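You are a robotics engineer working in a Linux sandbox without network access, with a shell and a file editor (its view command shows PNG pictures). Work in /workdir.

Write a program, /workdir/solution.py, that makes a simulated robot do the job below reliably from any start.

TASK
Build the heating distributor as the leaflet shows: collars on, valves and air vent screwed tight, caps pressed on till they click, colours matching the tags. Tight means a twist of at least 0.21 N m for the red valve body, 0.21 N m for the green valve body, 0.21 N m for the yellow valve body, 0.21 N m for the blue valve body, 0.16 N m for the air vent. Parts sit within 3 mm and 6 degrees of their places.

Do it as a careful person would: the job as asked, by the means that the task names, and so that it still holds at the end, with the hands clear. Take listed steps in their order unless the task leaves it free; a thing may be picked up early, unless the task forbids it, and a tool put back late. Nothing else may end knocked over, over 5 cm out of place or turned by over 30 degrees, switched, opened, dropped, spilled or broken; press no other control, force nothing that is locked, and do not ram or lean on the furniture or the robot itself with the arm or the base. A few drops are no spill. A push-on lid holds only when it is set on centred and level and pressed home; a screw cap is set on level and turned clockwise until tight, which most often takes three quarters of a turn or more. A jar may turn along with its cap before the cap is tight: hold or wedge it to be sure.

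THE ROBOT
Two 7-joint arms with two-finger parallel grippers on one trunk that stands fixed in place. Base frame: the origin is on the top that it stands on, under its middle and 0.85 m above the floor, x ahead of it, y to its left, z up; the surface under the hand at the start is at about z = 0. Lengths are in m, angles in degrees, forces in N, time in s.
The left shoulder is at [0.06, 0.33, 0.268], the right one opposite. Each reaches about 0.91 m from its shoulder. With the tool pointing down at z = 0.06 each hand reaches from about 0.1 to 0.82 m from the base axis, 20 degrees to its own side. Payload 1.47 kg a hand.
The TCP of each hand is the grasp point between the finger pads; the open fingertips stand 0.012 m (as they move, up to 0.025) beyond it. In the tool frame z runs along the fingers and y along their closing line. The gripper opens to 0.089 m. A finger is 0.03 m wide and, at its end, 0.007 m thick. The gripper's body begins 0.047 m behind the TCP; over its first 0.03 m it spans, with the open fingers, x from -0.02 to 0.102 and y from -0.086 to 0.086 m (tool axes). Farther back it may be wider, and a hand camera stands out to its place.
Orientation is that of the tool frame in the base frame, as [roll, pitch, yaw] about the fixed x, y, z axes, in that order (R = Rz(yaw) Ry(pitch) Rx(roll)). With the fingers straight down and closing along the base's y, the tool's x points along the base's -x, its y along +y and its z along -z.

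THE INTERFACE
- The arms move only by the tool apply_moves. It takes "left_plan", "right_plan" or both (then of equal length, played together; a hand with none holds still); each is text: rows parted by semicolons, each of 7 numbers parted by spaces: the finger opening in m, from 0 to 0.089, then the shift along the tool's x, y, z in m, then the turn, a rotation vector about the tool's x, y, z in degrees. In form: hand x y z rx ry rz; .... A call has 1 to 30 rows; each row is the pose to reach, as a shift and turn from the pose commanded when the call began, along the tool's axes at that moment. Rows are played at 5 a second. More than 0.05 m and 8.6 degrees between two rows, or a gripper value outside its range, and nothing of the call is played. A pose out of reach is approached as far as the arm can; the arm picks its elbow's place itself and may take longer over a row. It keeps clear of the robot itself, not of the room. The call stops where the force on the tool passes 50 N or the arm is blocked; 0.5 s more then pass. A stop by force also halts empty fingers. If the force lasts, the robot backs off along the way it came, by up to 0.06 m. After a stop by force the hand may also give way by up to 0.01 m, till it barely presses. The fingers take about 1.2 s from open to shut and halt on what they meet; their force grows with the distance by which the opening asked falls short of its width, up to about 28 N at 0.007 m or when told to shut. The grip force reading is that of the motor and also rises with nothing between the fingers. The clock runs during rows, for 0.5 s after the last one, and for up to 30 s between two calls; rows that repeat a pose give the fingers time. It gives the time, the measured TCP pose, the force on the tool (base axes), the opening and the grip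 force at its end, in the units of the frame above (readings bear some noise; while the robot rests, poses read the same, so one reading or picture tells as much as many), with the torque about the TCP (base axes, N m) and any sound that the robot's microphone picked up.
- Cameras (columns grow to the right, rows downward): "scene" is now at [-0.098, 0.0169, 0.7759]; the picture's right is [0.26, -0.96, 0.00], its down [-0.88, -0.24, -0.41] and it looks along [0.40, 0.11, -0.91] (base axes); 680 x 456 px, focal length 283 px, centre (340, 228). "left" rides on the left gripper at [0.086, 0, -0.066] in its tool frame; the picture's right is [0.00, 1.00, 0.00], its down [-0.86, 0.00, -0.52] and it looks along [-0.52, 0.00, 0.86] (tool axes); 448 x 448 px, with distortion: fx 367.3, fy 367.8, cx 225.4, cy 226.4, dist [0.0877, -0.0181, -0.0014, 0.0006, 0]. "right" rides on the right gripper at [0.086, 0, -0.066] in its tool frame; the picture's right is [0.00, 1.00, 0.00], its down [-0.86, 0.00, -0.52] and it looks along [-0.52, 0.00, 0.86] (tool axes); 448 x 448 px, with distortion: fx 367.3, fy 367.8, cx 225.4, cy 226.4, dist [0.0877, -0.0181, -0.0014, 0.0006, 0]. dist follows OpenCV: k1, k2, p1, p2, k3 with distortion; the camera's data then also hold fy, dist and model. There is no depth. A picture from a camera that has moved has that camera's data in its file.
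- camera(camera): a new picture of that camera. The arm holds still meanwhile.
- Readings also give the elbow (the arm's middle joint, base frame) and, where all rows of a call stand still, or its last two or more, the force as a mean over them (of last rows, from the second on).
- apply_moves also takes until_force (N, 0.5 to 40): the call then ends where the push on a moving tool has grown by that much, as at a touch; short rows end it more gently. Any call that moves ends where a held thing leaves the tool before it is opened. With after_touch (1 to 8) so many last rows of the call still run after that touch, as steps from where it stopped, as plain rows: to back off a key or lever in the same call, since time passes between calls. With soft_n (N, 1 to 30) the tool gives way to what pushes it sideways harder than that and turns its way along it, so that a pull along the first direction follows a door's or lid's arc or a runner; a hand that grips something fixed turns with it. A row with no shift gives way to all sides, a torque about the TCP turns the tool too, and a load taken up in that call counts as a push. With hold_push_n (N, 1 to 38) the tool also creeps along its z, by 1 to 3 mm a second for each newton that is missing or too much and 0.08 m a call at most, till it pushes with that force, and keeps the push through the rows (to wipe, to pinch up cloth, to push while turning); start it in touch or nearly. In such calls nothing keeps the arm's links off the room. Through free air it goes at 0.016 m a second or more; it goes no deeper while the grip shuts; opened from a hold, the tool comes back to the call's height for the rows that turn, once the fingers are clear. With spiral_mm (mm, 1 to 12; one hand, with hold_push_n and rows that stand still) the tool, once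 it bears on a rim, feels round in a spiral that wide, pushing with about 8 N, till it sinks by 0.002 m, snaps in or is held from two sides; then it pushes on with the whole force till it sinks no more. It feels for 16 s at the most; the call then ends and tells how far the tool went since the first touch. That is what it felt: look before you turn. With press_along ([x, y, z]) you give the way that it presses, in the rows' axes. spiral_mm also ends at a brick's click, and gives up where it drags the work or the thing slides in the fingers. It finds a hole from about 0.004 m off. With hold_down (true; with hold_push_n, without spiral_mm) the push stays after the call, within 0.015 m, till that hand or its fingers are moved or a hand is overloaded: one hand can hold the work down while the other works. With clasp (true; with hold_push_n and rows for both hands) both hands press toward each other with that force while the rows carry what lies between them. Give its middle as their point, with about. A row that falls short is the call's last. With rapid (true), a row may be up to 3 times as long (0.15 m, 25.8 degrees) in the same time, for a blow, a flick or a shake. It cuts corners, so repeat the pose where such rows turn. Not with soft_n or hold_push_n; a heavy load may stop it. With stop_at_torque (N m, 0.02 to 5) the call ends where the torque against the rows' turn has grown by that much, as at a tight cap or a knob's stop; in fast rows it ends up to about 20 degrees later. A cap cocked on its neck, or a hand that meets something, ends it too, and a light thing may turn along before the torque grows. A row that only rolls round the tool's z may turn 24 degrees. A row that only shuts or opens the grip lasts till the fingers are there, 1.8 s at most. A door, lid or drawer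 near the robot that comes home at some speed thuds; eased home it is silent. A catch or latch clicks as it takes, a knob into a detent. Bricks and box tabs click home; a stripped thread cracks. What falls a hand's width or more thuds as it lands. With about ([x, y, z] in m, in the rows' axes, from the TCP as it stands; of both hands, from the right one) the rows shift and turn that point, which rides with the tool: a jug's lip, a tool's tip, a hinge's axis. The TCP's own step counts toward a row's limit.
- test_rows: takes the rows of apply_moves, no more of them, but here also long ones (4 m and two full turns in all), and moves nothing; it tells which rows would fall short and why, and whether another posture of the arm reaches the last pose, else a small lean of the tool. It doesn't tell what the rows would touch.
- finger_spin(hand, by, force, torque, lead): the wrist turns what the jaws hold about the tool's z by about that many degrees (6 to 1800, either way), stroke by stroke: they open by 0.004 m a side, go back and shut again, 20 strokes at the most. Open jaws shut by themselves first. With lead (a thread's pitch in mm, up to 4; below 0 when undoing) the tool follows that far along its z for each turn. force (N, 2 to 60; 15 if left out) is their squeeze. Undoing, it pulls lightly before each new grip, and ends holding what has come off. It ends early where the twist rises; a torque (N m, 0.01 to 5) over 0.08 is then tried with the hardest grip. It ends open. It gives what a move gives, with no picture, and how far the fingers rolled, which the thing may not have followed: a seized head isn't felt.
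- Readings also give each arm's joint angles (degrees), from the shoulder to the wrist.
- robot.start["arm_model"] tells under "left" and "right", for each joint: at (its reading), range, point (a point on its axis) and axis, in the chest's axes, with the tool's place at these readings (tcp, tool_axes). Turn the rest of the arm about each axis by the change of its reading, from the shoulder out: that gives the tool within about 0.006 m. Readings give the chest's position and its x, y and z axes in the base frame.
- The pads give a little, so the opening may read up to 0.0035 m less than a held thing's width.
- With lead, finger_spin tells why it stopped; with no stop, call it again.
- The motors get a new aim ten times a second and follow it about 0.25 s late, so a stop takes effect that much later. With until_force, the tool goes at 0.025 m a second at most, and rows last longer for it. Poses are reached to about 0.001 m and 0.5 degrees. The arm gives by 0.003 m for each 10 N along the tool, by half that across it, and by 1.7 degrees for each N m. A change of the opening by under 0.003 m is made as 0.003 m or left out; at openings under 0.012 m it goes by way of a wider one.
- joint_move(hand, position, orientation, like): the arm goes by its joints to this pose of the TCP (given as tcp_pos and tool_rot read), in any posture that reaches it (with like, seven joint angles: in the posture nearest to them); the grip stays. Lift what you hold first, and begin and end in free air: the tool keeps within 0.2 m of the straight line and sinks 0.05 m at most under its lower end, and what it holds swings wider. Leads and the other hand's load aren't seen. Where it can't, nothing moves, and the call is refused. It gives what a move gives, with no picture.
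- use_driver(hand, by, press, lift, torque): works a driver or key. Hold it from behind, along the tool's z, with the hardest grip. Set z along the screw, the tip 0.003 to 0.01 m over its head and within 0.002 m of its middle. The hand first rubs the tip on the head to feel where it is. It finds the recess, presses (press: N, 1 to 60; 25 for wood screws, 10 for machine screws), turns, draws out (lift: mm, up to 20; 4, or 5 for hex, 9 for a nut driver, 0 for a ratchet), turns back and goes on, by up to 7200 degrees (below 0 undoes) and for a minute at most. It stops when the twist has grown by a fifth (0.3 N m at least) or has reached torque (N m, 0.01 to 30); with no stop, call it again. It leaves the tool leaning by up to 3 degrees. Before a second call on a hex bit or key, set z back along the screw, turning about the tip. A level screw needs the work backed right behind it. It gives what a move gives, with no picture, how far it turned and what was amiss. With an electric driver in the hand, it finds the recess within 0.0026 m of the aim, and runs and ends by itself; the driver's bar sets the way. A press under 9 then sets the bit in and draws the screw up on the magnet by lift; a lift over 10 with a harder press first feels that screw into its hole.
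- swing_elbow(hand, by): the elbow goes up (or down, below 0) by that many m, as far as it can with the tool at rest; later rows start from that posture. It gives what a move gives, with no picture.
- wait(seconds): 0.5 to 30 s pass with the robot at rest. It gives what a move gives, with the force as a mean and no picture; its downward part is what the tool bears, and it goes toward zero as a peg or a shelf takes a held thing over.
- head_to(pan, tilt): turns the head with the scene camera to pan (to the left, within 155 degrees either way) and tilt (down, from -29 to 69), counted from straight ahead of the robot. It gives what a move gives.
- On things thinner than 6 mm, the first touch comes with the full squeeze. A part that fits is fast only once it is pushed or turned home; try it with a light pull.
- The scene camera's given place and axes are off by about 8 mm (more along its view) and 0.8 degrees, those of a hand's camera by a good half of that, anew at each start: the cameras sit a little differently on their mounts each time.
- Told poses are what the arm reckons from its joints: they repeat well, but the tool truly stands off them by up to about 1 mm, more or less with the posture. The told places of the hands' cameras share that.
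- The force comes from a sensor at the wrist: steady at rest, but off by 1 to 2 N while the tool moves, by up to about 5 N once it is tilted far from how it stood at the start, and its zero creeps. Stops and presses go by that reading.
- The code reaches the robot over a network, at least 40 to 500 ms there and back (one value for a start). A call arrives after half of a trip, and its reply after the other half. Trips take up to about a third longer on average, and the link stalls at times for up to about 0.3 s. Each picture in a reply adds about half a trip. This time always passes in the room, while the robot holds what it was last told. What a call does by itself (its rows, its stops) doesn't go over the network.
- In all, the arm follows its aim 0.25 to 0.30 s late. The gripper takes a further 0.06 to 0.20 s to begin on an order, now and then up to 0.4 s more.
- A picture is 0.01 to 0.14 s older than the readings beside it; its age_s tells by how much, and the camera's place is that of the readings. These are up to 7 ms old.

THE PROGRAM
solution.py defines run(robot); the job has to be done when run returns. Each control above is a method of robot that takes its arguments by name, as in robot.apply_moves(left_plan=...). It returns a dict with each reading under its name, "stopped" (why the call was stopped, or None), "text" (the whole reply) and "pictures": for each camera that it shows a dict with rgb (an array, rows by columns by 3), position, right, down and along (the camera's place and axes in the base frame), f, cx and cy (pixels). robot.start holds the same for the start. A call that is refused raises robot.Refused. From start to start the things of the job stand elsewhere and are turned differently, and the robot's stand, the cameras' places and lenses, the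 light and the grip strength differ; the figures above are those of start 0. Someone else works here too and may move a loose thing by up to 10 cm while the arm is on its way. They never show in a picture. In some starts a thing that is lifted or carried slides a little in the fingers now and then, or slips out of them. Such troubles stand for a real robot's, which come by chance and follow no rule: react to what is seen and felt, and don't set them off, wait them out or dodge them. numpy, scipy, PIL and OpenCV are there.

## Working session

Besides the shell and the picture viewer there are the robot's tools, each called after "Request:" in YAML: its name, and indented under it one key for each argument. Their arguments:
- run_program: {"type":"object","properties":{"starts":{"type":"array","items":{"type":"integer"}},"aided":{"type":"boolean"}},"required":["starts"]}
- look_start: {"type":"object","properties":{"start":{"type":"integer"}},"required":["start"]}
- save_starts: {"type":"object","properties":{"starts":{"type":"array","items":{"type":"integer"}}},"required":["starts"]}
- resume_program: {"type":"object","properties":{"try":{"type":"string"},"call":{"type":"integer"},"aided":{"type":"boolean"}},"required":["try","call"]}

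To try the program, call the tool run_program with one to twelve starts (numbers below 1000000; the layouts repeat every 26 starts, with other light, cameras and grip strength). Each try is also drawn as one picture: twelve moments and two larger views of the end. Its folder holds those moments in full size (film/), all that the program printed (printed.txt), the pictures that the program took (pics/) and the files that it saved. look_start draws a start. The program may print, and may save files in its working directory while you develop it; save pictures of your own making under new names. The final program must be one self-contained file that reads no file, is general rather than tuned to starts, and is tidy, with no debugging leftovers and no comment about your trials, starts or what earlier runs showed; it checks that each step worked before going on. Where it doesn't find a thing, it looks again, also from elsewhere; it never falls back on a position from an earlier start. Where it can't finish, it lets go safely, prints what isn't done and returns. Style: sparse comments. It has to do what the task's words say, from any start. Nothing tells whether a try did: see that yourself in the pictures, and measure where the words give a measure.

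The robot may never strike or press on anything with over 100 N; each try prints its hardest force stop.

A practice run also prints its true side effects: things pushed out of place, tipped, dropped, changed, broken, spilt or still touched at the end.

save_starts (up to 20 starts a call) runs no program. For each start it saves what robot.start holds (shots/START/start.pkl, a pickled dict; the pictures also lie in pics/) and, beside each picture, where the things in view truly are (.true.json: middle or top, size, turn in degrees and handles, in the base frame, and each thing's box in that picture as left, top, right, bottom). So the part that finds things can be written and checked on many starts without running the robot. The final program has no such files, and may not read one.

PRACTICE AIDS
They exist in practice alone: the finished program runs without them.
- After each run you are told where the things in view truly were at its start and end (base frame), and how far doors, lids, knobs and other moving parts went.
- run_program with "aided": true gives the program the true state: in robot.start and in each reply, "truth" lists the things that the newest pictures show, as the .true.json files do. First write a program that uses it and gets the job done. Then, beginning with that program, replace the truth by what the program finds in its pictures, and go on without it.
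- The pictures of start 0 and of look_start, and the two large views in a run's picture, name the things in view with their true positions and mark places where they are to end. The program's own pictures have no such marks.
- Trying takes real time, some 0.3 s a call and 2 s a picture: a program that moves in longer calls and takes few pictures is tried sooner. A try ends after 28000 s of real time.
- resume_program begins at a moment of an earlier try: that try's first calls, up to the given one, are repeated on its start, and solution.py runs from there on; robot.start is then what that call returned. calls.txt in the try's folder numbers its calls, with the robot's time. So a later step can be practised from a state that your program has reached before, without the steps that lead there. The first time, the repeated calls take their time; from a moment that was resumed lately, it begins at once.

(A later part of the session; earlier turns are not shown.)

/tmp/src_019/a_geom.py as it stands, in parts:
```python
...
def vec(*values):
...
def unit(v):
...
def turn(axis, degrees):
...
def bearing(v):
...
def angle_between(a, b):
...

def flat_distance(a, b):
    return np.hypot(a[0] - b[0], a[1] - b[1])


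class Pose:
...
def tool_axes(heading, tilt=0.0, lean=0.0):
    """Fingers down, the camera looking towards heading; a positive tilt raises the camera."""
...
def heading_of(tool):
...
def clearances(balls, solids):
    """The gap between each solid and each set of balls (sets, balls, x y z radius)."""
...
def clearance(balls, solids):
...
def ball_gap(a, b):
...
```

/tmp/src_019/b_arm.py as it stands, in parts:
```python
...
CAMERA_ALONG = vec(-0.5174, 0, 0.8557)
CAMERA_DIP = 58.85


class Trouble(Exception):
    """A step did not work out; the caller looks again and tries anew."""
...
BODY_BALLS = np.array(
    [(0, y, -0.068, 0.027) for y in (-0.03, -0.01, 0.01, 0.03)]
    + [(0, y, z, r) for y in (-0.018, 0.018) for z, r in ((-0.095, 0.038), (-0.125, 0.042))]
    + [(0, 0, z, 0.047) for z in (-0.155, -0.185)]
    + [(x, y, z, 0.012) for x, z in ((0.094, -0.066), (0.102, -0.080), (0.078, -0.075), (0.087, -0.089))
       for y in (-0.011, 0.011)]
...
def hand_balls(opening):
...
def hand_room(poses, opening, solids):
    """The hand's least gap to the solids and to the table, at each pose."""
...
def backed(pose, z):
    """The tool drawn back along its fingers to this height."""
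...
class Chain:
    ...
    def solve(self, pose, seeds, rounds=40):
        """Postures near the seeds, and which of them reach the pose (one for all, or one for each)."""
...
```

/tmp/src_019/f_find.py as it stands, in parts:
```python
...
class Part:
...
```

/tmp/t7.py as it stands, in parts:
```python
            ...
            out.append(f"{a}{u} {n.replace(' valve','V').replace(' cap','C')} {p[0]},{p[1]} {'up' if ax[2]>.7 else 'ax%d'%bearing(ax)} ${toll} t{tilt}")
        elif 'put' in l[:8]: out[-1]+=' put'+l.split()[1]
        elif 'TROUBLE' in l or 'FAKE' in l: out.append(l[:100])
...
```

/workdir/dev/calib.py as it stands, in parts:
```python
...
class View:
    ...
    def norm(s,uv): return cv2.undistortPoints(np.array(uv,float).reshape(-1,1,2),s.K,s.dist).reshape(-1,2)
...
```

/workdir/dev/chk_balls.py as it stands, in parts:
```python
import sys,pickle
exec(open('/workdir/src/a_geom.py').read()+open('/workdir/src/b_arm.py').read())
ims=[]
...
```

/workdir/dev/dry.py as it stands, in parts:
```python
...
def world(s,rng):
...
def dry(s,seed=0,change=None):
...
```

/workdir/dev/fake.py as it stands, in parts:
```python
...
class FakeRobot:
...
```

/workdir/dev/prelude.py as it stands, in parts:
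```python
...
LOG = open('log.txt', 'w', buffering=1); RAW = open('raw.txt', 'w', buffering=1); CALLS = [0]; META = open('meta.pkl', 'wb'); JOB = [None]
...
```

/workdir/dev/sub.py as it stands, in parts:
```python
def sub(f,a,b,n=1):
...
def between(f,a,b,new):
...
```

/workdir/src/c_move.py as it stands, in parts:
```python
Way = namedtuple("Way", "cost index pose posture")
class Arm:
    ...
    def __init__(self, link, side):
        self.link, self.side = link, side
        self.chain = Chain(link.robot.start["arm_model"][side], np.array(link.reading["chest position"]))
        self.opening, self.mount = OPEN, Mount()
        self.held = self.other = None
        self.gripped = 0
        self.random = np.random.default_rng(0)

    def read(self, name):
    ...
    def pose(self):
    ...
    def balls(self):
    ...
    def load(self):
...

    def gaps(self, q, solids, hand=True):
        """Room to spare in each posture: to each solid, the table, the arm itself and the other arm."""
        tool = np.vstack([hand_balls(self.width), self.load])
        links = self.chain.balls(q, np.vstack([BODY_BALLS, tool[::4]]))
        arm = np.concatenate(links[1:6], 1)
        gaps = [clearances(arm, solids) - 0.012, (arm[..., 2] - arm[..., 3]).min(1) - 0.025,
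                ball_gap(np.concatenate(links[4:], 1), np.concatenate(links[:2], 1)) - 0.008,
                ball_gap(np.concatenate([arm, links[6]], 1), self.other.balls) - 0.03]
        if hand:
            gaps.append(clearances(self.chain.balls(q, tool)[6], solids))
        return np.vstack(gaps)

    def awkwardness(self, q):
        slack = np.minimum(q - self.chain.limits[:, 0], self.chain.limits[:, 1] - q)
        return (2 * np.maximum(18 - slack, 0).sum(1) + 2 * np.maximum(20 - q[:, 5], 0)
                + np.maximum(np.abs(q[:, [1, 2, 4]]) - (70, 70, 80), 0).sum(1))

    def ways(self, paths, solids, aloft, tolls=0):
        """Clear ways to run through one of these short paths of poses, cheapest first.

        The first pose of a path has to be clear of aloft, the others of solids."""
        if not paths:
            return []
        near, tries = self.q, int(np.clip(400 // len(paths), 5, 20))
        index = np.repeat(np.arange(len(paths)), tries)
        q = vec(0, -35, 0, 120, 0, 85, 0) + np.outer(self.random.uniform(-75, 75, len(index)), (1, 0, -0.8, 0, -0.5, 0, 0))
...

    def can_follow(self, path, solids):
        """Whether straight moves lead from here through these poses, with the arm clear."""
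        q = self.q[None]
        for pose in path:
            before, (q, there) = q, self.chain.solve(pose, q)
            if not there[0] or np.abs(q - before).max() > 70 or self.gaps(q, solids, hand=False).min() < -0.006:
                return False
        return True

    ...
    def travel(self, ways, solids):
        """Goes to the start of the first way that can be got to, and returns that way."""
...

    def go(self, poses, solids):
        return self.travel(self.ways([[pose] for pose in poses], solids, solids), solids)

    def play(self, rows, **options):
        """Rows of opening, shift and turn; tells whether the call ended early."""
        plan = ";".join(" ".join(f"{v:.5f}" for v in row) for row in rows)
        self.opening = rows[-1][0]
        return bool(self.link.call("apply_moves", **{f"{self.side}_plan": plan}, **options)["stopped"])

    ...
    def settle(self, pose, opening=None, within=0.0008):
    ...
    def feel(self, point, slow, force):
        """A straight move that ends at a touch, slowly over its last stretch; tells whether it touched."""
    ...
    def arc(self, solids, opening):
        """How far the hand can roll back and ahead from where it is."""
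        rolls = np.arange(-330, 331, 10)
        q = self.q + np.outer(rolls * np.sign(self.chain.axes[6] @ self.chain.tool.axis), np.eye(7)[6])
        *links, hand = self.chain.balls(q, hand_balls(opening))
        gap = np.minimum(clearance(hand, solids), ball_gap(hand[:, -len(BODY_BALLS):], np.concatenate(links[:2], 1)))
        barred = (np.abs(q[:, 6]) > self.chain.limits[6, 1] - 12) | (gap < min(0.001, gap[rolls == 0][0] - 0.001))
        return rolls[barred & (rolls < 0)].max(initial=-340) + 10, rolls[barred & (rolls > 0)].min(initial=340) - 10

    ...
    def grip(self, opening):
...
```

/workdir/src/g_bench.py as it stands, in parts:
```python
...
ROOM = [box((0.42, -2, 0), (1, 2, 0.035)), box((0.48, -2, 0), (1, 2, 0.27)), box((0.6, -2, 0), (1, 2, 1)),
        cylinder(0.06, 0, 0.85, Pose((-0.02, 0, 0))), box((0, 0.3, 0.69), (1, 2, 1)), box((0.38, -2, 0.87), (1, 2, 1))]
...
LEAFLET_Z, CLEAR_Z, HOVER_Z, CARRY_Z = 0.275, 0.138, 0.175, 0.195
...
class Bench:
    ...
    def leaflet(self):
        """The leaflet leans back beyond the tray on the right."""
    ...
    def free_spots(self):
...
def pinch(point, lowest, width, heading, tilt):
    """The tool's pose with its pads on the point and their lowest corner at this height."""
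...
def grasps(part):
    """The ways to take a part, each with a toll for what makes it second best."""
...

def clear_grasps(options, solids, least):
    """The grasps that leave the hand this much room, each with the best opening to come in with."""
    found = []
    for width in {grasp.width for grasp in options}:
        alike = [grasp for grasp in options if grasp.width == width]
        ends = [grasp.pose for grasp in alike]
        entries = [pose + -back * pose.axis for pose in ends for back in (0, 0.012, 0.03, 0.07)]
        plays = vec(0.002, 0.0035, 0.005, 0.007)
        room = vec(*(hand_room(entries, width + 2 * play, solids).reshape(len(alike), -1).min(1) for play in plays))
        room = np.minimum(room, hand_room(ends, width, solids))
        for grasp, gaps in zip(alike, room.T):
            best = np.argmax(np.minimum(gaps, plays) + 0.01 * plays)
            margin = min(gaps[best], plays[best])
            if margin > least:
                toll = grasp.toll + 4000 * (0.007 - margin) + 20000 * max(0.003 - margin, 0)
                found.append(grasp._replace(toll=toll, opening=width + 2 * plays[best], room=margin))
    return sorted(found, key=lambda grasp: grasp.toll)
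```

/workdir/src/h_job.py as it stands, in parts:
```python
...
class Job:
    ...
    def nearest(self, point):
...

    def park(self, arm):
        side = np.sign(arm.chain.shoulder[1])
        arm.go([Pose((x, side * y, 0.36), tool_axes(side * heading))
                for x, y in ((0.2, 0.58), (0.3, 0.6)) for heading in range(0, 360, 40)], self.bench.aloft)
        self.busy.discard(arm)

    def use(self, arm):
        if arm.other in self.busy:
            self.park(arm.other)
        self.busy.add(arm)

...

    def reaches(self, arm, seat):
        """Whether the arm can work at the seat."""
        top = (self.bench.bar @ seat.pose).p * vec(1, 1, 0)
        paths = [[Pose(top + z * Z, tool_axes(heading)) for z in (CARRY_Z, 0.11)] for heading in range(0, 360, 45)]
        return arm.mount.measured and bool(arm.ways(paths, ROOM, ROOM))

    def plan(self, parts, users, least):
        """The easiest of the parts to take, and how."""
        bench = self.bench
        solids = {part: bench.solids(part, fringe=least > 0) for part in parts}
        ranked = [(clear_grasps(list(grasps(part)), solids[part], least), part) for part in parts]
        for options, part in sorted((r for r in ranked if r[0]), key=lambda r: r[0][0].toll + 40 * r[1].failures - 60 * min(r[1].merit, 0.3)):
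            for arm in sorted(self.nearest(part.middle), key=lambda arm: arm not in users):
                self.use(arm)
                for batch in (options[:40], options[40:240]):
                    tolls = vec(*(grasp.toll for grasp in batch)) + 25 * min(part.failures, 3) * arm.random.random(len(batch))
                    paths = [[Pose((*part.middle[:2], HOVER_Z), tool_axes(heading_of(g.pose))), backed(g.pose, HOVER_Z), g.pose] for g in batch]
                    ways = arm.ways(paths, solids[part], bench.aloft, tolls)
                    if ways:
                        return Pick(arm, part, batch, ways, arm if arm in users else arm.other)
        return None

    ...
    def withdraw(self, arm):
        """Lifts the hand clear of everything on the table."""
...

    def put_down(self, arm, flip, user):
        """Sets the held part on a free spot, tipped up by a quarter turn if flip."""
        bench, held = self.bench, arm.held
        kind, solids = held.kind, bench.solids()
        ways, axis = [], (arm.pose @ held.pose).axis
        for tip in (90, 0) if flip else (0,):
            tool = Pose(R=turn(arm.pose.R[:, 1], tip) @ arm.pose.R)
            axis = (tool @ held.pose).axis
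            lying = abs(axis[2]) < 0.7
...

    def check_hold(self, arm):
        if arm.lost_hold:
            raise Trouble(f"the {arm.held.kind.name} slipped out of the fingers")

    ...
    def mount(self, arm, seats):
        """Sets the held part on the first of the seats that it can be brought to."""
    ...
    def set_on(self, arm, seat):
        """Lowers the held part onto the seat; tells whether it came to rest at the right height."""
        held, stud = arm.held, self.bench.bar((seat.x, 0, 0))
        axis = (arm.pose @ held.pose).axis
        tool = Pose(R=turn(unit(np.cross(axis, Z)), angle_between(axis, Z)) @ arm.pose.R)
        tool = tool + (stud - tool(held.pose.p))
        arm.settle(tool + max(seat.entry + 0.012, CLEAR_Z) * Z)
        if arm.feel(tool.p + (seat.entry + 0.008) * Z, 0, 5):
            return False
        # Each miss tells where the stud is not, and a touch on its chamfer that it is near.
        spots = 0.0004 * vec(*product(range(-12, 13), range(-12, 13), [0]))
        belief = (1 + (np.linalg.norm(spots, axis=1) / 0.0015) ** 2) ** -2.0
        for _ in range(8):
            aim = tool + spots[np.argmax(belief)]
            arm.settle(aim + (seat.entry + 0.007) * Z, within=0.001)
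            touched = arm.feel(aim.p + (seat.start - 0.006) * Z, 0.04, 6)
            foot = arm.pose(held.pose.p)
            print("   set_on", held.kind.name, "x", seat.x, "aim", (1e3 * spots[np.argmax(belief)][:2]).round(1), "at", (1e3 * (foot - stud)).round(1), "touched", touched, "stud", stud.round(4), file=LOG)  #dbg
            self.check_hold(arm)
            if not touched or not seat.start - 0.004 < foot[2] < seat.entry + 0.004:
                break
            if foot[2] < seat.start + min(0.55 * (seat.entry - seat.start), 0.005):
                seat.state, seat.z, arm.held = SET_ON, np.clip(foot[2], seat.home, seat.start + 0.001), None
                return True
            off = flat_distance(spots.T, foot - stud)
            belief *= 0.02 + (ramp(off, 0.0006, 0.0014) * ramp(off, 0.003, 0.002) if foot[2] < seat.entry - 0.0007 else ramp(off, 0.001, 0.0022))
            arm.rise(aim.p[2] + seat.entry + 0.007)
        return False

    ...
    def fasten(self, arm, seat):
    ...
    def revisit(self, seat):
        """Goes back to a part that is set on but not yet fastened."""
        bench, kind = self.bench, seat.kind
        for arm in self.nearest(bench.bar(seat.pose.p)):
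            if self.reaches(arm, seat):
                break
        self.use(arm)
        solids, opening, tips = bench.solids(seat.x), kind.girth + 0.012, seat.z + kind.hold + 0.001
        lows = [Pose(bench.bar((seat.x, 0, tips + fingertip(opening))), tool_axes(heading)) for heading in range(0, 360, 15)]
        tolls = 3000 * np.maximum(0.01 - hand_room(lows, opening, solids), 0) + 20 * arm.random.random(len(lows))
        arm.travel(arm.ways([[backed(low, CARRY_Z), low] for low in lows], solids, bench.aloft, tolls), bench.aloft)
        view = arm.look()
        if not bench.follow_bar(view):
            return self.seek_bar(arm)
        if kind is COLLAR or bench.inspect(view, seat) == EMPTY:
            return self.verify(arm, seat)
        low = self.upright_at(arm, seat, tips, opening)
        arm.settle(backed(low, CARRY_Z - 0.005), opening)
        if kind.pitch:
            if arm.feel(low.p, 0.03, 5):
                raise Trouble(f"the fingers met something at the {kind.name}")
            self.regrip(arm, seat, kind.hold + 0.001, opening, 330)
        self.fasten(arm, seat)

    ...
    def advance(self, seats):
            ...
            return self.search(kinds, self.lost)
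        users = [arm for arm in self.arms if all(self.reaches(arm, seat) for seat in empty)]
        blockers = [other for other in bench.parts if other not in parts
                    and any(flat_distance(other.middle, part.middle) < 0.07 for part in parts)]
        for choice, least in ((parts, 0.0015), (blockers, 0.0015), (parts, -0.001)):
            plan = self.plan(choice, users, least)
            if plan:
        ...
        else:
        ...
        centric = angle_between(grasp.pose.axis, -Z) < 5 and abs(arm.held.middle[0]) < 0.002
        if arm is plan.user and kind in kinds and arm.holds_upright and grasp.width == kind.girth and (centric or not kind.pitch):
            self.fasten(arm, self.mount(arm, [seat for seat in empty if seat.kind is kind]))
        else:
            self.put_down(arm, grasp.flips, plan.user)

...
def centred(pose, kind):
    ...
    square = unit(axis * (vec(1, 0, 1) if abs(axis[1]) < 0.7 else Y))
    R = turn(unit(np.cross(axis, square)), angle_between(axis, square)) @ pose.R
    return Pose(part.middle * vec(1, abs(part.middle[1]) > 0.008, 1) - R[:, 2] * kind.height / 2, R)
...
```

```bash
cd /workdir; python3 - <<'EOF'
exec(open('dev/sub.py').read())
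between('c_move.py','    def gaps(self','    def awkwardness','''    def gaps(self, q, solids, hand=True, later=False):
        """Room to spare in each posture: to each solid, the table, the arm itself and the other arm (later, parked)."""
        tool = np.vstack([hand_balls(self.width), self.load])
        links = self.chain.balls(q, np.vstack([BODY_BALLS, tool[::4]]))
        arm = np.concatenate(links[1:6], 1)
        gaps = [clearances(arm, solids) - 0.012, (arm[..., 2] - arm[..., 3]).min(1) - 0.025,
                ball_gap(np.concatenate(links[4:], 1), np.concatenate(links[:2], 1)) - 0.008,
                ball_gap(np.concatenate([arm, links[6]], 1), self.other.parked if later else self.other.balls) - 0.022]
        if hand:
            gaps.append(clearances(self.chain.balls(q, tool)[6], solids))
        return np.vstack(gaps)

''')
between('c_move.py','    def ways(self','    def can_follow','''    def tracks(self, paths):
        """Runs of postures through these short paths of poses, and the path that each belongs to."""
        tries = int(np.clip(400 // len(paths), 5, 20))
        index = np.repeat(np.arange(len(paths)), tries)
        q = vec(0, -35, 0, 120, 0, 85, 0) + np.outer(self.random.uniform(-75, 75, len(index)), (1, 0, -0.8, 0, -0.5, 0, 0))
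        q += self.random.normal(size=q.shape) * (10, 20, 10, 10, 15, 10, 80)
        q[:, 0] += vec(*(bearing(path[0].p - self.chain.shoulder) for path in paths))[index] * self.chain.axes[0, 2]
        q[::tries], track = self.q, []
        for poses in zip(*paths):
            aim = Pose(vec(*(pose.p for pose in poses))[index], vec(*(pose.R for pose in poses))[index])
            solved, there = self.chain.solve(aim, q)
            if track:
                there &= np.abs(solved - q).max(1) < 70
            track, index, q = [t[there] for t in track + [solved]], index[there], solved[there]
            if not len(q):
                break
        return track, index

    def strain(self, paths, solids):
        """What each path would cost at a later time; infinite where the arm can't run through it."""
        costs = np.full(len(paths), np.inf)
        track, index = self.tracks(paths) if paths else ([], [])
        if len(index):
            gap = np.min([self.gaps(q, solids, hand=False, later=True) for q in track], (0, 1))
            cost = np.max([self.awkwardness(q) for q in track], 0) + 2500 * np.maximum(0.025 - gap, 0)
            np.minimum.at(costs, index[gap > 0], cost[gap > 0])
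        return costs

    def ways(self, paths, solids, aloft, tolls=0):
        """Clear ways to run through one of these paths, cheapest first.

        The first pose of a path has to be clear of aloft, the others of solids."""
        track, index = self.tracks(paths) if paths else ([], [])
        if not len(index):
            return []
        cost = (np.linalg.norm((track[0] - self.q) * self.WEIGHTS, axis=1) * 0.3 + np.broadcast_to(tolls, len(paths))[index]
                + np.max([self.awkwardness(q) for q in track], 0))
        ways = []
        for rows in np.array_split(np.argsort(cost), len(cost) // 60 + 1):
            gap = np.min([self.gaps(q[rows], solids, hand=False) for q in track], (0, 1))
            free = (gap > 0) & (self.gaps(track[0][rows], aloft) > 0).all(0)
            ways += [Way(cost[i] + 2500 * max(0.025 - g, 0), index[i], paths[index[i]][0], track[0][i])
                     for i, g in zip(rows[free], gap[free])]
            if len(ways) >= 25:
                break
        return sorted(ways, key=lambda way: way.cost)

''')
sub('c_move.py','''        self.random = np.random.default_rng(0)
''','''        self.random, self.parked = np.random.default_rng(0), self.chain.links[0][None]
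''')
sub('c_move.py','''        gap = np.minimum(clearance(hand, solids), ball_gap(hand[:, -len(BODY_BALLS):], np.concatenate(links[:2], 1)))
''','''        body = hand[:, -len(BODY_BALLS):]
        gap = np.min([clearance(hand, solids), ball_gap(body, np.concatenate(links[:2], 1)), ball_gap(body, self.other.balls) - 0.008], 0)
''')
sub('h_job.py','''        self.busy.discard(arm)
''','''        arm.parked = arm.balls
        self.busy.discard(arm)
''')
between('h_job.py','    def reaches(self','    def plan(self','''    def strain_at(self, arm, seat):
        """How hard it is for the arm to work at the seat."""
        top = self.bench.bar((seat.x, 0, 0))
        paths = [[Pose(top + z * Z, tool_axes(heading)) for z in (CARRY_Z, 0.11)] for heading in range(0, 360, 30)]
        return np.sort(arm.strain(paths, ROOM))[1] if arm.mount.measured else np.inf

''')
sub('h_job.py','''        for arm in self.nearest(bench.bar(seat.pose.p)):
            if self.reaches(arm, seat):
                break
''','''        arm = min(self.arms, key=lambda arm: self.strain_at(arm, seat))
''')
between('h_job.py','    def put_down(self','    def check_hold','''    def placings(self, arm, tip, taker):
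        """Ways to set the held part on a free spot where the taker can pick it up well, and the tool's poses there."""
        bench, held = self.bench, arm.held
        kind, solids = held.kind, bench.solids()
        tool = Pose(R=turn(arm.pose.R[:, 1], tip) @ arm.pose.R)
        axis = (tool @ held.pose).axis
        lying = abs(axis[2]) < 0.7
        tool = Pose(R=aligning(axis, unit(axis * vec(1, 1, 0)) if lying else np.sign(axis[2]) * Z) @ tool.R)
        tool = tool + ((kind.width if lying else kind.height) / 2 * Z - tool(held.middle))
        options = [(Pose(spot, turn(Z, yaw)) @ tool, gap) for spot, gap in bench.free_spots() for yaw in range(0, 360, 20)]
        options = [options[i] for i in arm.random.permutation(len(options))[:900]]
        ends, gaps = [end for end, _ in options], vec(*(gap for _, gap in options))
        then = [next_grasp(Part(kind, end @ held.pose), arm.random.uniform(0, 360)) for end in ends]
        room = hand_room(ends, arm.width + 0.014, solids)
        if taker:
            room = np.minimum(room, hand_room(then, kind.girth + 0.012, solids))
        good = np.flatnonzero(room > 0.003)[:300]
        tolls = 4000 * np.maximum(0.012 - room[good], 0) + 2000 * np.maximum(0.02 - gaps[good], 0)
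        if taker:
            tolls += taker.strain([approach(then[i], ends[i](held.middle)) for i in good], solids)
        ends, tolls = [ends[i] for i in good[np.isfinite(tolls)]], tolls[np.isfinite(tolls)]
        paths = [[end + (CARRY_Z + 0.01 - end.p[2]) * Z, end + 0.08 * Z, end] for end in ends]
        return arm.ways(paths, solids, bench.aloft, tolls), ends

    def put_down(self, arm, flip, user):
        """Sets the held part down for the user, tipped up by a quarter turn if flip."""
        bench, held = self.bench, arm.held
        for tip, taker in product((90, 0) if flip else (0,), (user, user.other, None)):
            ways, ends = self.placings(arm, tip, taker)
            if ways:
                break
        way = arm.travel(ways, bench.aloft)
        end = ends[way.index]
        print("   put", tip, taker and taker.side, "at", end(held.middle).round(3), "tool z", end.axis.round(2), "cost", round(way.cost), file=LOG)  #dbg
        self.check_hold(arm)
        arm.settle(way.pose, within=0.002)
        if not arm.feel(end.p + 0.02 * Z, 0, 6):
            arm.settle(end + 0.02 * Z, within=0.002)
            arm.feel(end.p - 0.005 * Z, 0.025, 4)
        self.check_hold(arm)
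        placed = Part(held.kind, arm.pose @ held.pose, 0.3)
        placed.failures = held.failures
        arm.grip(arm.width + 0.014)
        arm.held = None
        bench.parts.append(placed)
        self.withdraw(arm)

''')
sub('h_job.py','''paths = [[Pose((*part.middle[:2], HOVER_Z), tool_axes(heading_of(g.pose))), backed(g.pose, HOVER_Z), g.pose] for g in batch]
                    ways = arm.ways(paths, solids''','''ways = arm.ways([approach(grasp.pose, part.middle) for grasp in batch], solids''')
sub('h_job.py','tool = Pose(R=turn(unit(np.cross(axis, Z)), angle_between(axis, Z)) @ arm.pose.R)','tool = Pose(R=aligning(axis, Z) @ arm.pose.R)')
sub('h_job.py','R = turn(unit(np.cross(axis, square)), angle_between(axis, square)) @ pose.R','R = aligning(axis, square) @ pose.R')
sub('a_geom.py','def flat_distance','''def aligning(a, b):
    """The least turn that takes one direction to the other."""
    return turn(unit(np.cross(a, b)), angle_between(a, b))


def flat_distance''')
sub('g_bench.py','def clear_grasps','''def next_grasp(part, heading):
    """The grasp that brings a part on: from straight above if it stands, else one that can tip it up."""
    kind, axis, middle = part.kind, part.pose.axis, part.middle
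    if abs(axis[2]) < 0.7:
        return pinch(middle, middle[2] - kind.width / 2 + 0.002, kind.girth, bearing(-axis), -29)
    return pinch(middle, middle[2] - kind.height / 2 + kind.hold, kind.girth, heading, 0 if axis[2] > 0 else -24)


def approach(grasp, middle):
    """The path to a grasp, beginning with a look from straight above the part."""
    return [Pose((*middle[:2], HOVER_Z), tool_axes(heading_of(grasp))), backed(grasp, HOVER_Z), grasp]


def clear_grasps''')
sub('h_job.py','''        users = [arm for arm in self.arms if all(self.reaches(arm, seat) for seat in empty)]
''','''        strains = {(arm, seat): self.strain_at(arm, seat) for arm in self.arms for seat in empty}
        fits = {(arm, seat) for (arm, seat), strain in strains.items() if strain < strains[arm.other, seat] + 70}
        if not fits:
            raise Trouble(f"neither arm reaches the place of the {empty[0].kind.name}")
''')
sub('h_job.py','plan = self.plan(choice, users, least)','plan = self.plan(choice, fits, least)')
sub('h_job.py','[seat for seat in empty if seat.kind is kind]))','[seat for seat in empty if seat.kind is kind and (arm, seat) in fits]))')
sub('h_job.py','def plan(self, parts, users, least):\n        """The easiest of the parts to take, and how."""','def plan(self, parts, fits, least):\n        """The easiest of the parts to take, and how; fits pairs the arms with the seats that they can work at."""')
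sub('h_job.py','''            for arm in sorted(self.nearest(part.middle), key''','''            users = [arm for arm in self.arms if any(user is arm and seat.kind is part.kind for user, seat in fits)]
            for arm in sorted(self.nearest(part.middle), key''')
sub('h_job.py','arm if arm in users else arm.other)','arm.other if users == [arm.other] else arm)')
sub('h_job.py','''        if arm is plan.user and kind in kinds and arm.holds_upright and grasp.width == kind.girth and (centric or not kind.pitch):
            self.fasten(arm, self.mount(arm, [seat for seat in empty if seat.kind is kind and (arm, seat) in fits]))
''','''        places = [seat for seat in empty if seat.kind is kind and (arm, seat) in fits]
        if places and arm.holds_upright and grasp.width == kind.girth and (centric or not kind.pitch):
            self.fasten(arm, self.mount(arm, places))
''')
EOF
sed -i "s/out\[-1\]+=' put'+l.split()\[1\]/out[-1]+=' put'+l.split()[1]+l.split()[2][0]/" /tmp/t7.py
export OMP_NUM_THREADS=1 OPENBLAS_NUM_THREADS=1; (python3 /tmp/t7.py 4 20 0 > /tmp/d0.txt 2>&1 & python3 /tmp/t7.py 21 19 12 > /tmp/d1.txt 2>&1; wait); cat /tmp/d0.txt /tmp/d1.txt
```

```text
4 ok ['left', 'right'] cpu 27 moves 290 puts 7 arcs [(310, 310), (320, 320), (310, 310), (320, 320), (310, 310)] [] 
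bar [0.237 0.043 0.   ] [array([0.27, 0.4 , 0.  ]), array([ 0.28, -0.29,  0.  ])]
ll collar 24,34 up $37 t12 | ll collar 25,29 up $38 t12 | ll collar 32,47 up $1 t0 | ll collar 26,45 up $5 t0 | ll redV 32,36 up $0 t0 | ll blueV 22,42 ax-137 $131 t15 put0l | ll blueV 30,43 ax121 $4 t35 put90l | ll blueV 29,43 up $0 t0 | ll greenV 28,50 ax39 $14 t35 put90l | ll greenV 29,46 up $0 t0 | ll yellowV 32,29 ax-38 $124 t0 put0l | ll yellowV 30,48 ax-58 $0 t35 put90l | ll yellowV 29,48 up $0 t0 | rr air vent 30,-33 ax-98 $110 t0 put0r | rr air vent 32,-7 ax81 $3 t35 put90r | rr air vent 29,-9 up $0 t0 | rr yellowC 30,-27 up $0 t0 | rr redC 22,-40 up $40 t24 | rr greenC 35,-18 up $14 t0 | rr blueC 24,-18 up $14 t0
20 UNDONE ['left', 'right'] cpu 28 moves 272 puts 8 arcs [(320, 320), (310, 310), (320, 310), (310, 310)] ['neither arm reaches the place of the air vent', 'neither arm reaches the place of the air vent', 'neither arm reaches the place of the air vent', 'neither arm reaches the place of the air vent'] 
bar [ 0.238 -0.153  0.   ] [array([0.29, 0.21, 0.  ]), array([ 0.28, -0.47,  0.  ])]
ll collar 28,25 up $0 t0 | ll collar 25,10 up $0 t0 | ll collar 22,30 up $74 t12 | ll collar 22,17 up $20 t0 | ll blueV 36,23 ax177 $128 t0 put0l | ll redV 30,15 ax55 $6 t29 put90l | ll blueV 32,24 ax-102 $0 t35 put90l | ll redV 27,16 up $0 t0 | ll blueV 17,4 up $0 t0 | ll greenV 34,32 ax77 $14 t35 put90l | ll greenV 29,19 up $0 t0 | ll yellowV 35,12 ax57 $181 t0 put0l | ll yellowV 32,14 ax77 $0 t35 put90l | ll yellowV 32,19 up $0 t0 | rl air vent 34,-53 ax-9 $119 t0 put0l | ll air vent 32,14 ax90 $6 t29 put90l | TROUBLE neither arm reaches the place of the air vent call 0 | TROUBLE neither arm reaches the place of the air vent call 0 | TROUBLE neither arm reaches the place of the air vent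 call 0 | TROUBLE neither arm reaches the place of the air vent call 0 | TROUBLE neither arm reaches the place of the air vent call 0 | TROUBLE neither arm reaches the place of the air vent call 0 | TROUBLE neither arm reaches the place of the air vent call 0 | TROUBLE neither arm reaches the place of the air vent call 0 | TROUBLE neither arm reaches the place of the air vent call 0 | TROUBLE neither arm reaches the place of the air vent call 0 | TROUBLE neither arm reaches the place of the air vent call 0 | TROUBLE neither arm reaches the place of the air vent call 0 | TROUBLE neither arm reaches the place of the air vent call 0 | TROUBLE neither arm reaches the place of the air vent call 0
0 FAIL search ['left', 'right'] cpu 28 moves 268 puts 6 arcs [(320, 320), (310, 310), (310, 310), (320, 320), (190, 190)] ["the fingers can't get at the blue cap"] 
bar [0.233 0.108 0.   ] [array([0.26, 0.48, 0.  ]), array([ 0.3 , -0.22,  0.  ])]
ll collar 20,52 up $0 t0 | ll collar 26,36 up $38 t12 | ll collar 32,44 up $10 t0 | ll collar 29,53 up $14 t0 | ll yellowV 31,39 up $0 t0 | ll greenV 29,59 ax84 $8 t35 put90l | ll blueV 24,55 ax108 $0 t35 put90l | ll greenV 34,28 up $0 t0 | ll blueV 24,56 up $0 t0 | ll redV 28,47 ax-5 $110 t0 put0l | ll redV 24,56 ax15 $0 t35 put90l | ll redV 27,56 up $0 t0 | ll air vent 30,-18 ax-4 $110 t0 put0l | ll air vent 27,-24 ax76 $0 t35 put90l | ll air vent 32,1 up $0 t0 | rr redC 34,-23 up $0 t0 | ll greenC 24,-15 up $0 t0 | rr yellowC 35,-11 up $8 t0 | TROUBLE the fingers can't get at the blue cap call 0
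21 ok ['left', 'right'] cpu 26 moves 292 puts 7 arcs [(310, 310), (320, 320), (320, 310), (310, 310), (310, 310)] [] 
bar [ 0.277 -0.036  0.   ] [array([0.27, 0.3 , 0.  ]), array([ 0.29, -0.37,  0.  ])]
ll collar 26,31 up $30 t12 | ll collar 21,25 up $30 t12 | ll collar 27,18 up $19 t0 | ll collar 22,43 up $130 t40 put0l | ll collar 17,10 up $0 t0 | ll redV 32,27 up $0 t0 | ll yellowV 32,20 up $0 t0 | ll blueV 34,35 ax-10 $120 t0 put0l | ll blueV 30,28 ax-51 $6 t29 put90l | ll blueV 30,30 up $0 t0 | ll greenV 34,40 ax0 $125 t0 put0l | ll greenV 30,25 ax60 $4 t35 put90l | ll greenV 29,38 up $0 t0 | rr air vent 33,-45 ax-21 $110 t0 put0r | ll air vent 24,23 ax-21 $6 t29 put90l | ll air vent 29,38 up $0 t0 | rr redC 32,-37 up $0 t0 | rr yellowC 26,-40 up $0 t0 | rr blueC 31,-28 up $0 t0 | rr greenC 26,-47 up $0 t0
19 ok ['left', 'right'] cpu 33 moves 350 puts 9 arcs [(320, 320), (320, 320), (310, 310), (320, 320), (210, 210)] [] 
bar [0.211 0.107 0.   ] [array([0.28, 0.49, 0.  ]), array([ 0.27, -0.17,  0.  ])]
ll collar 27,53 up $0 t0 | ll collar 27,41 up $0 t0 | ll collar 21,50 up $19 t0 | ll collar 26,61 up $34 t0 | ll greenV 27,47 ax169 $110 t0 put0l | ll greenV 29,52 ax149 $3 t35 put90l | ll greenV 24,57 up $0 t0 | ll yellowV 35,39 ax-80 $36 t29 put90l | ll yellowV 24,57 up $0 t0 | ll blueV 32,61 ax-36 $137 t0 put0l | ll blueV 24,57 ax-36 $6 t29 put90l | ll blueV 27,47 up $0 t0 | ll redV 36,46 ax36 $175 t0 put0l | ll redV 27,54 ax-63 $0 t35 put90l | ll redV 27,54 up $0 t0 | rl air vent 21,-17 ax155 $126 t15 put0l | ll air vent 30,-16 ax76 $2 t35 put90l | ll air vent 24,57 up $0 t0 | ll redC 23,-26 up $0 t0 | rr greenC 31,-23 up $0 t0 | rr yellowC 23,-12 up $0 t0 | rr blueC 34,-10 up $0 t0
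12 ok ['left', 'right'] cpu 38 moves 367 puts 12 arcs [(320, 320), (320, 320), (310, 310), (310, 310), (140, 140)] [] 
bar [0.271 0.075 0.   ] [array([0.29, 0.41, 0.  ]), array([ 0.26, -0.29,  0.  ])]
ll collar 31,30 up $0 t0 | ll collar 23,30 up $130 t40 put0l | ll collar 30,18 up $9 t0 | ll collar 22,46 up $139 t40 put0l | rr collar 34,-5 up $0 t0 | ll collar 38,51 up $138 t40 put0l | ll collar 27,20 up $0 t0 | ll greenV 31,50 ax-132 $110 t0 put0l | ll yellowV 29,35 ax-135 $110 t0 put0l | ll blueV 27,43 ax61 $0 t35 put90l | ll blueV 17,55 up $0 t0 | ll greenV 29,50 ax-53 $3 t35 put90l | ll greenV 17,55 up $0 t0 | ll yellowV 32,18 ax65 $6 t29 put90l | ll yellowV 29,40 up $0 t0 | ll redV 36,45 ax31 $174 t0 put0l | ll redV 32,45 ax91 $0 t35 put90l | ll redV 32,47 up $0 t0 | rr air vent 21,-34 ax-57 $148 t15 put0r | rr air vent 17,-10 ax2 $3 t35 put90r | rr air vent 19,-5 up $0 t0 | rr redC 32,-31 up $0 t0 | rr yellowC 20,-28 up $40 t24 | rr blueC 26,-19 up $0 t0 | rr greenC 26,-39 up $20 t0
```

```bash
cd /workdir; cat > /tmp/t9.py <<'EOF'
__name__='x'
exec(open('/workdir/dev/dry.py').read())
r=FakeRobot(20); job=Job(r); L,R=job.arms; job.park(L); job.park(R)
for a in (L,R): print(a.side,a.q.round(),a.pose.p.round(2)); print(np.round(a.parked[0][6:16],3).tolist())
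bar,trays,parts=world(0,np.random.default_rng(0)); print([(p.kind.name,p.middle.round(3)) for p in parts if p.kind.name=='blue cap'])
# reach map for vertical tool at z=.11..0.195 and z=.03
for z in (0.11,0.03):
  print('z',z)
  for x in (0.15,0.175,0.2,0.225,0.25,0.275):
    row=''
    for y in np.arange(-0.55,-0.05,0.025):
        paths=[[Pose((x,y,zz),tool_axes(h)) for zz in (0.19,z)] for h in range(0,360,30)]
        c=[np.isfinite(a.strain(paths,ROOM)).sum() for a in (L,R)]
        row+=' %x%x'%tuple(c)
    print(x,row)
EOF
python3 /tmp/t9.py
```

```text
left [  13.  -35.  -43.  116.  -23.   91. -125.] [0.3  0.6  0.36]
[[0.051, 0.291, 0.268, 0.056], [0.038, 0.237, 0.268, 0.056], [0.009, 0.26, 0.316, 0.056], [-0.015, 0.306, 0.364, 0.056], [-0.03, 0.351, 0.4, 0.056], [-0.063, 0.359, 0.448, 0.056], [-0.092, 0.377, 0.514, 0.054], [-0.065, 0.396, 0.53, 0.054], [-0.073, 0.413, 0.522, 0.054], [-0.092, 0.455, 0.502, 0.05]]
right [  9. -33. -41. 116. -21.  90.  73.] [ 0.3  -0.6   0.36]
[[0.054, -0.291, 0.268, 0.056], [0.045, -0.236, 0.268, 0.056], [0.016, -0.256, 0.317, 0.056], [-0.009, -0.3, 0.366, 0.056], [-0.027, -0.344, 0.403, 0.056], [-0.058, -0.349, 0.452, 0.056], [-0.086, -0.364, 0.52, 0.054], [-0.06, -0.384, 0.535, 0.054], [-0.068, -0.4, 0.528, 0.054], [-0.09, -0.442, 0.51, 0.05]]
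[('blue cap', array([ 0.344, -0.331,  0.017]))]
z 0.11
0.15  0c 0c 0c 03 00 00 00 00 00 00 00 00 00 00 00 0b 1c 0c 0c 7c
0.175  0c 0c 0c 0a 00 00 00 00 00 00 00 00 00 00 25 5c 7c ac 0c cc
0.2  0c 0c 0c 0c 0c 00 00 00 20 00 20 30 40 56 7c 9c bc bc cc cc
0.225  0c 0c 0c 0c 0c 0b 07 00 90 80 80 94 ab ac ac bc cc cc cc cc
0.25  0c 0c 0c 0c 0c 0c 0c 0c 0c bc bc cc cc cc cc cc cc cc cc cc
0.275  0c 0c 0c 0c 0c 0c 0c 0c 0c cc cc cc cc cc cc cc cc cc cc cc
z 0.03
0.15  0c 0a 00 00 00 00 00 00 00 00 00 00 00 00 00 00 20 0c 0c 0c
0.175  0c 0c 00 00 00 00 00 00 00 00 00 00 00 00 20 50 7a 9c 1c 1c
0.2  0c 0c 0c 00 00 00 00 00 00 00 00 00 40 50 70 90 bc bc cc cc
0.225  0c 0c 0c 0c 00 00 00 00 00 70 80 80 90 a0 a0 bc cc cc cc cc
0.25  0c 0c 0c 0c 0c 00 00 00 00 b0 a0 c0 c0 cc cc cc cc cc cc cc
0.275  0c 0c 0c 0c 0c 0c 0c 0c 0c cb cb cc cc cc cc cc cc cc bc cc
```

```bash
cd /workdir; python3 - <<'EOF'
exec(open('dev/sub.py').read())
between('h_job.py','    def park(self','    def use(self','''    def park(self, arm):
        postures = (np.r_[PARKED, roll] for roll in sorted(range(-120, 121, 40), key=lambda roll: abs(roll - arm.q[6])))
        arm.travel([Way(0, 0, arm.chain.pose(q), q) for q in postures], self.bench.aloft)
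        self.busy.discard(arm)

''')
sub('c_move.py','''        self.random, self.parked = np.random.default_rng(0), self.chain.links[0][None]
''','''        self.random = np.random.default_rng(0)
        self.parked = np.concatenate(self.chain.balls(np.r_[PARKED, 0][None], BODY_BALLS), 1)
''')
sub('b_arm.py','CAMERA_DIP = 58.85\n','CAMERA_DIP = 58.85\nPARKED = vec(11, -34, -42, 116, -22, 90)\n')
between('c_move.py','    def go(self','    def play(','')
EOF
cat > /tmp/t9.py <<'EOF'
__name__='x'
exec(open('/workdir/dev/dry.py').read())
r=FakeRobot(0); job=Job(r); L,R=job.arms; job.park(L); job.park(R); b=job.bench
print([a.pose.p.round(3) for a in job.arms])
b.bar,b.trays,parts=world(0,np.random.default_rng(0)); part=[p for p in parts if p.kind.name=='blue cap'][0]; b.parts=[part]
print([(t.p.round(3),bearing(t.R[:,0])) for t in b.trays], b.leaflet.pose.p[1]+0.235, [a.gaps(a.q[None],b.aloft).min() for a in job.arms])
for least in (0.0015,-0.001):
    S=b.solids(part,fringe=least>0); o=clear_grasps(list(grasps(part)),S,least); print(len(o),[(round(heading_of(g.pose)),round(angle_between(g.pose.axis,-Z)),round(g.room*1e3,1)) for g in o[:12]])
    P=[approach(g.pose,part.middle) for g in o]
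    print(R.strain(P,S).round(),R.strain([p[1:] for p in P],S).round())
import json
for s in range(26):
    for f in glob.glob(f'/workdir/shots/{s}/pics/*.true.json'):
        d=json.load(open(f)); d=d if isinstance(d,list) else d.get('things',d)
        if s==0: print([ (t['name'],t['centre']) for t in d if 'cap' in t['name']])
EOF
python3 /tmp/t9.py
```

```text
[array([0.303, 0.6  , 0.362]), array([ 0.302, -0.6  ,  0.362])]
[(array([0.263, 0.476, 0.   ]), np.float64(100.0)), (array([ 0.297, -0.222,  0.   ]), np.float64(89.99999999999999))] -0.37449999999999994 [np.float64(0.038000000000000006), np.float64(0.038000000000000006)]
9 [(-110, 24, np.float64(7.0)), (-100, 24, np.float64(7.0)), (-90, 24, np.float64(7.0)), (-80, 24, np.float64(7.0)), (-70, 24, np.float64(7.0)), (-60, 24, np.float64(7.0)), (-50, 24, np.float64(7.0)), (-40, 24, np.float64(4.3)), (-90, 12, np.float64(1.9))]
[ 0.  0.  0.  0.  2.  8. 39. 74.  2.] [ 0.  0.  0.  0.  2.  8. 34. 74.  2.]
19 [(-130, 24, np.float64(7.0)), (-120, 24, np.float64(7.0)), (-110, 24, np.float64(7.0)), (-100, 24, np.float64(7.0)), (-90, 24, np.float64(7.0)), (-80, 24, np.float64(7.0)), (-70, 24, np.float64(7.0)), (-60, 24, np.float64(7.0)), (-50, 24, np.float64(7.0)), (-40, 24, np.float64(4.3)), (-90, 12, np.float64(1.9)), (-130, 12, np.float64(1.3))]
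[54.  0.  0.  0.  0.  0.  2.  9. 35. 74.  2.  0. 14.  0.  5.  0. 12.  0.
  7.] [54.  0.  0.  0.  0.  0.  3.  7. 35. 75.  2.  0. 15.  0.  5.  0. 11.  0.
  9.]
[('red valve cap', [0.34, -0.233, 0.017]), ('green valve cap', [0.243, -0.149, 0.017]), ('yellow valve cap', [0.351, -0.112, 0.017]), ('blue valve cap', [0.344, -0.331, 0.017])]
[('red valve cap', [0.34, -0.233, 0.017]), ('green valve cap', [0.243, -0.149, 0.017]), ('yellow valve cap', [0.351, -0.112, 0.017]), ('blue valve cap', [0.344, -0.331, 0.017])]
[('red valve cap', [0.34, -0.233, 0.017]), ('green valve cap', [0.243, -0.149, 0.017]), ('yellow valve cap', [0.351, -0.112, 0.017]), ('blue valve cap', [0.344, -0.331, 0.017])]
```

```bash
cd /workdir; ls; wc -l src/*; ls dev; nproc
```

```text
build.py
dev
pics
runs
shots
solution.py
src
start0
tab.py
  130 src/a_geom.py
  147 src/b_arm.py
  271 src/c_move.py
  127 src/d_shape.py
  180 src/e_see.py
  228 src/f_find.py
  235 src/g_bench.py
  549 src/h_job.py
 1867 total
base.py
calib.py
chk_balls.py
collect.py
dry.py
dump.py
fake.py
gt.pkl
lib.py
logged.py
mont.py
ortho.py
prelude.py
prof.py
raw.py
room.py
sub.py
sum.py
t_bar.py
t_dims.py
t_dims2.py
t_find1.py
t_find2.py
t_find3.py
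t_find4.py
t_find5.py
t_parts.py
t_truth.py
2
```

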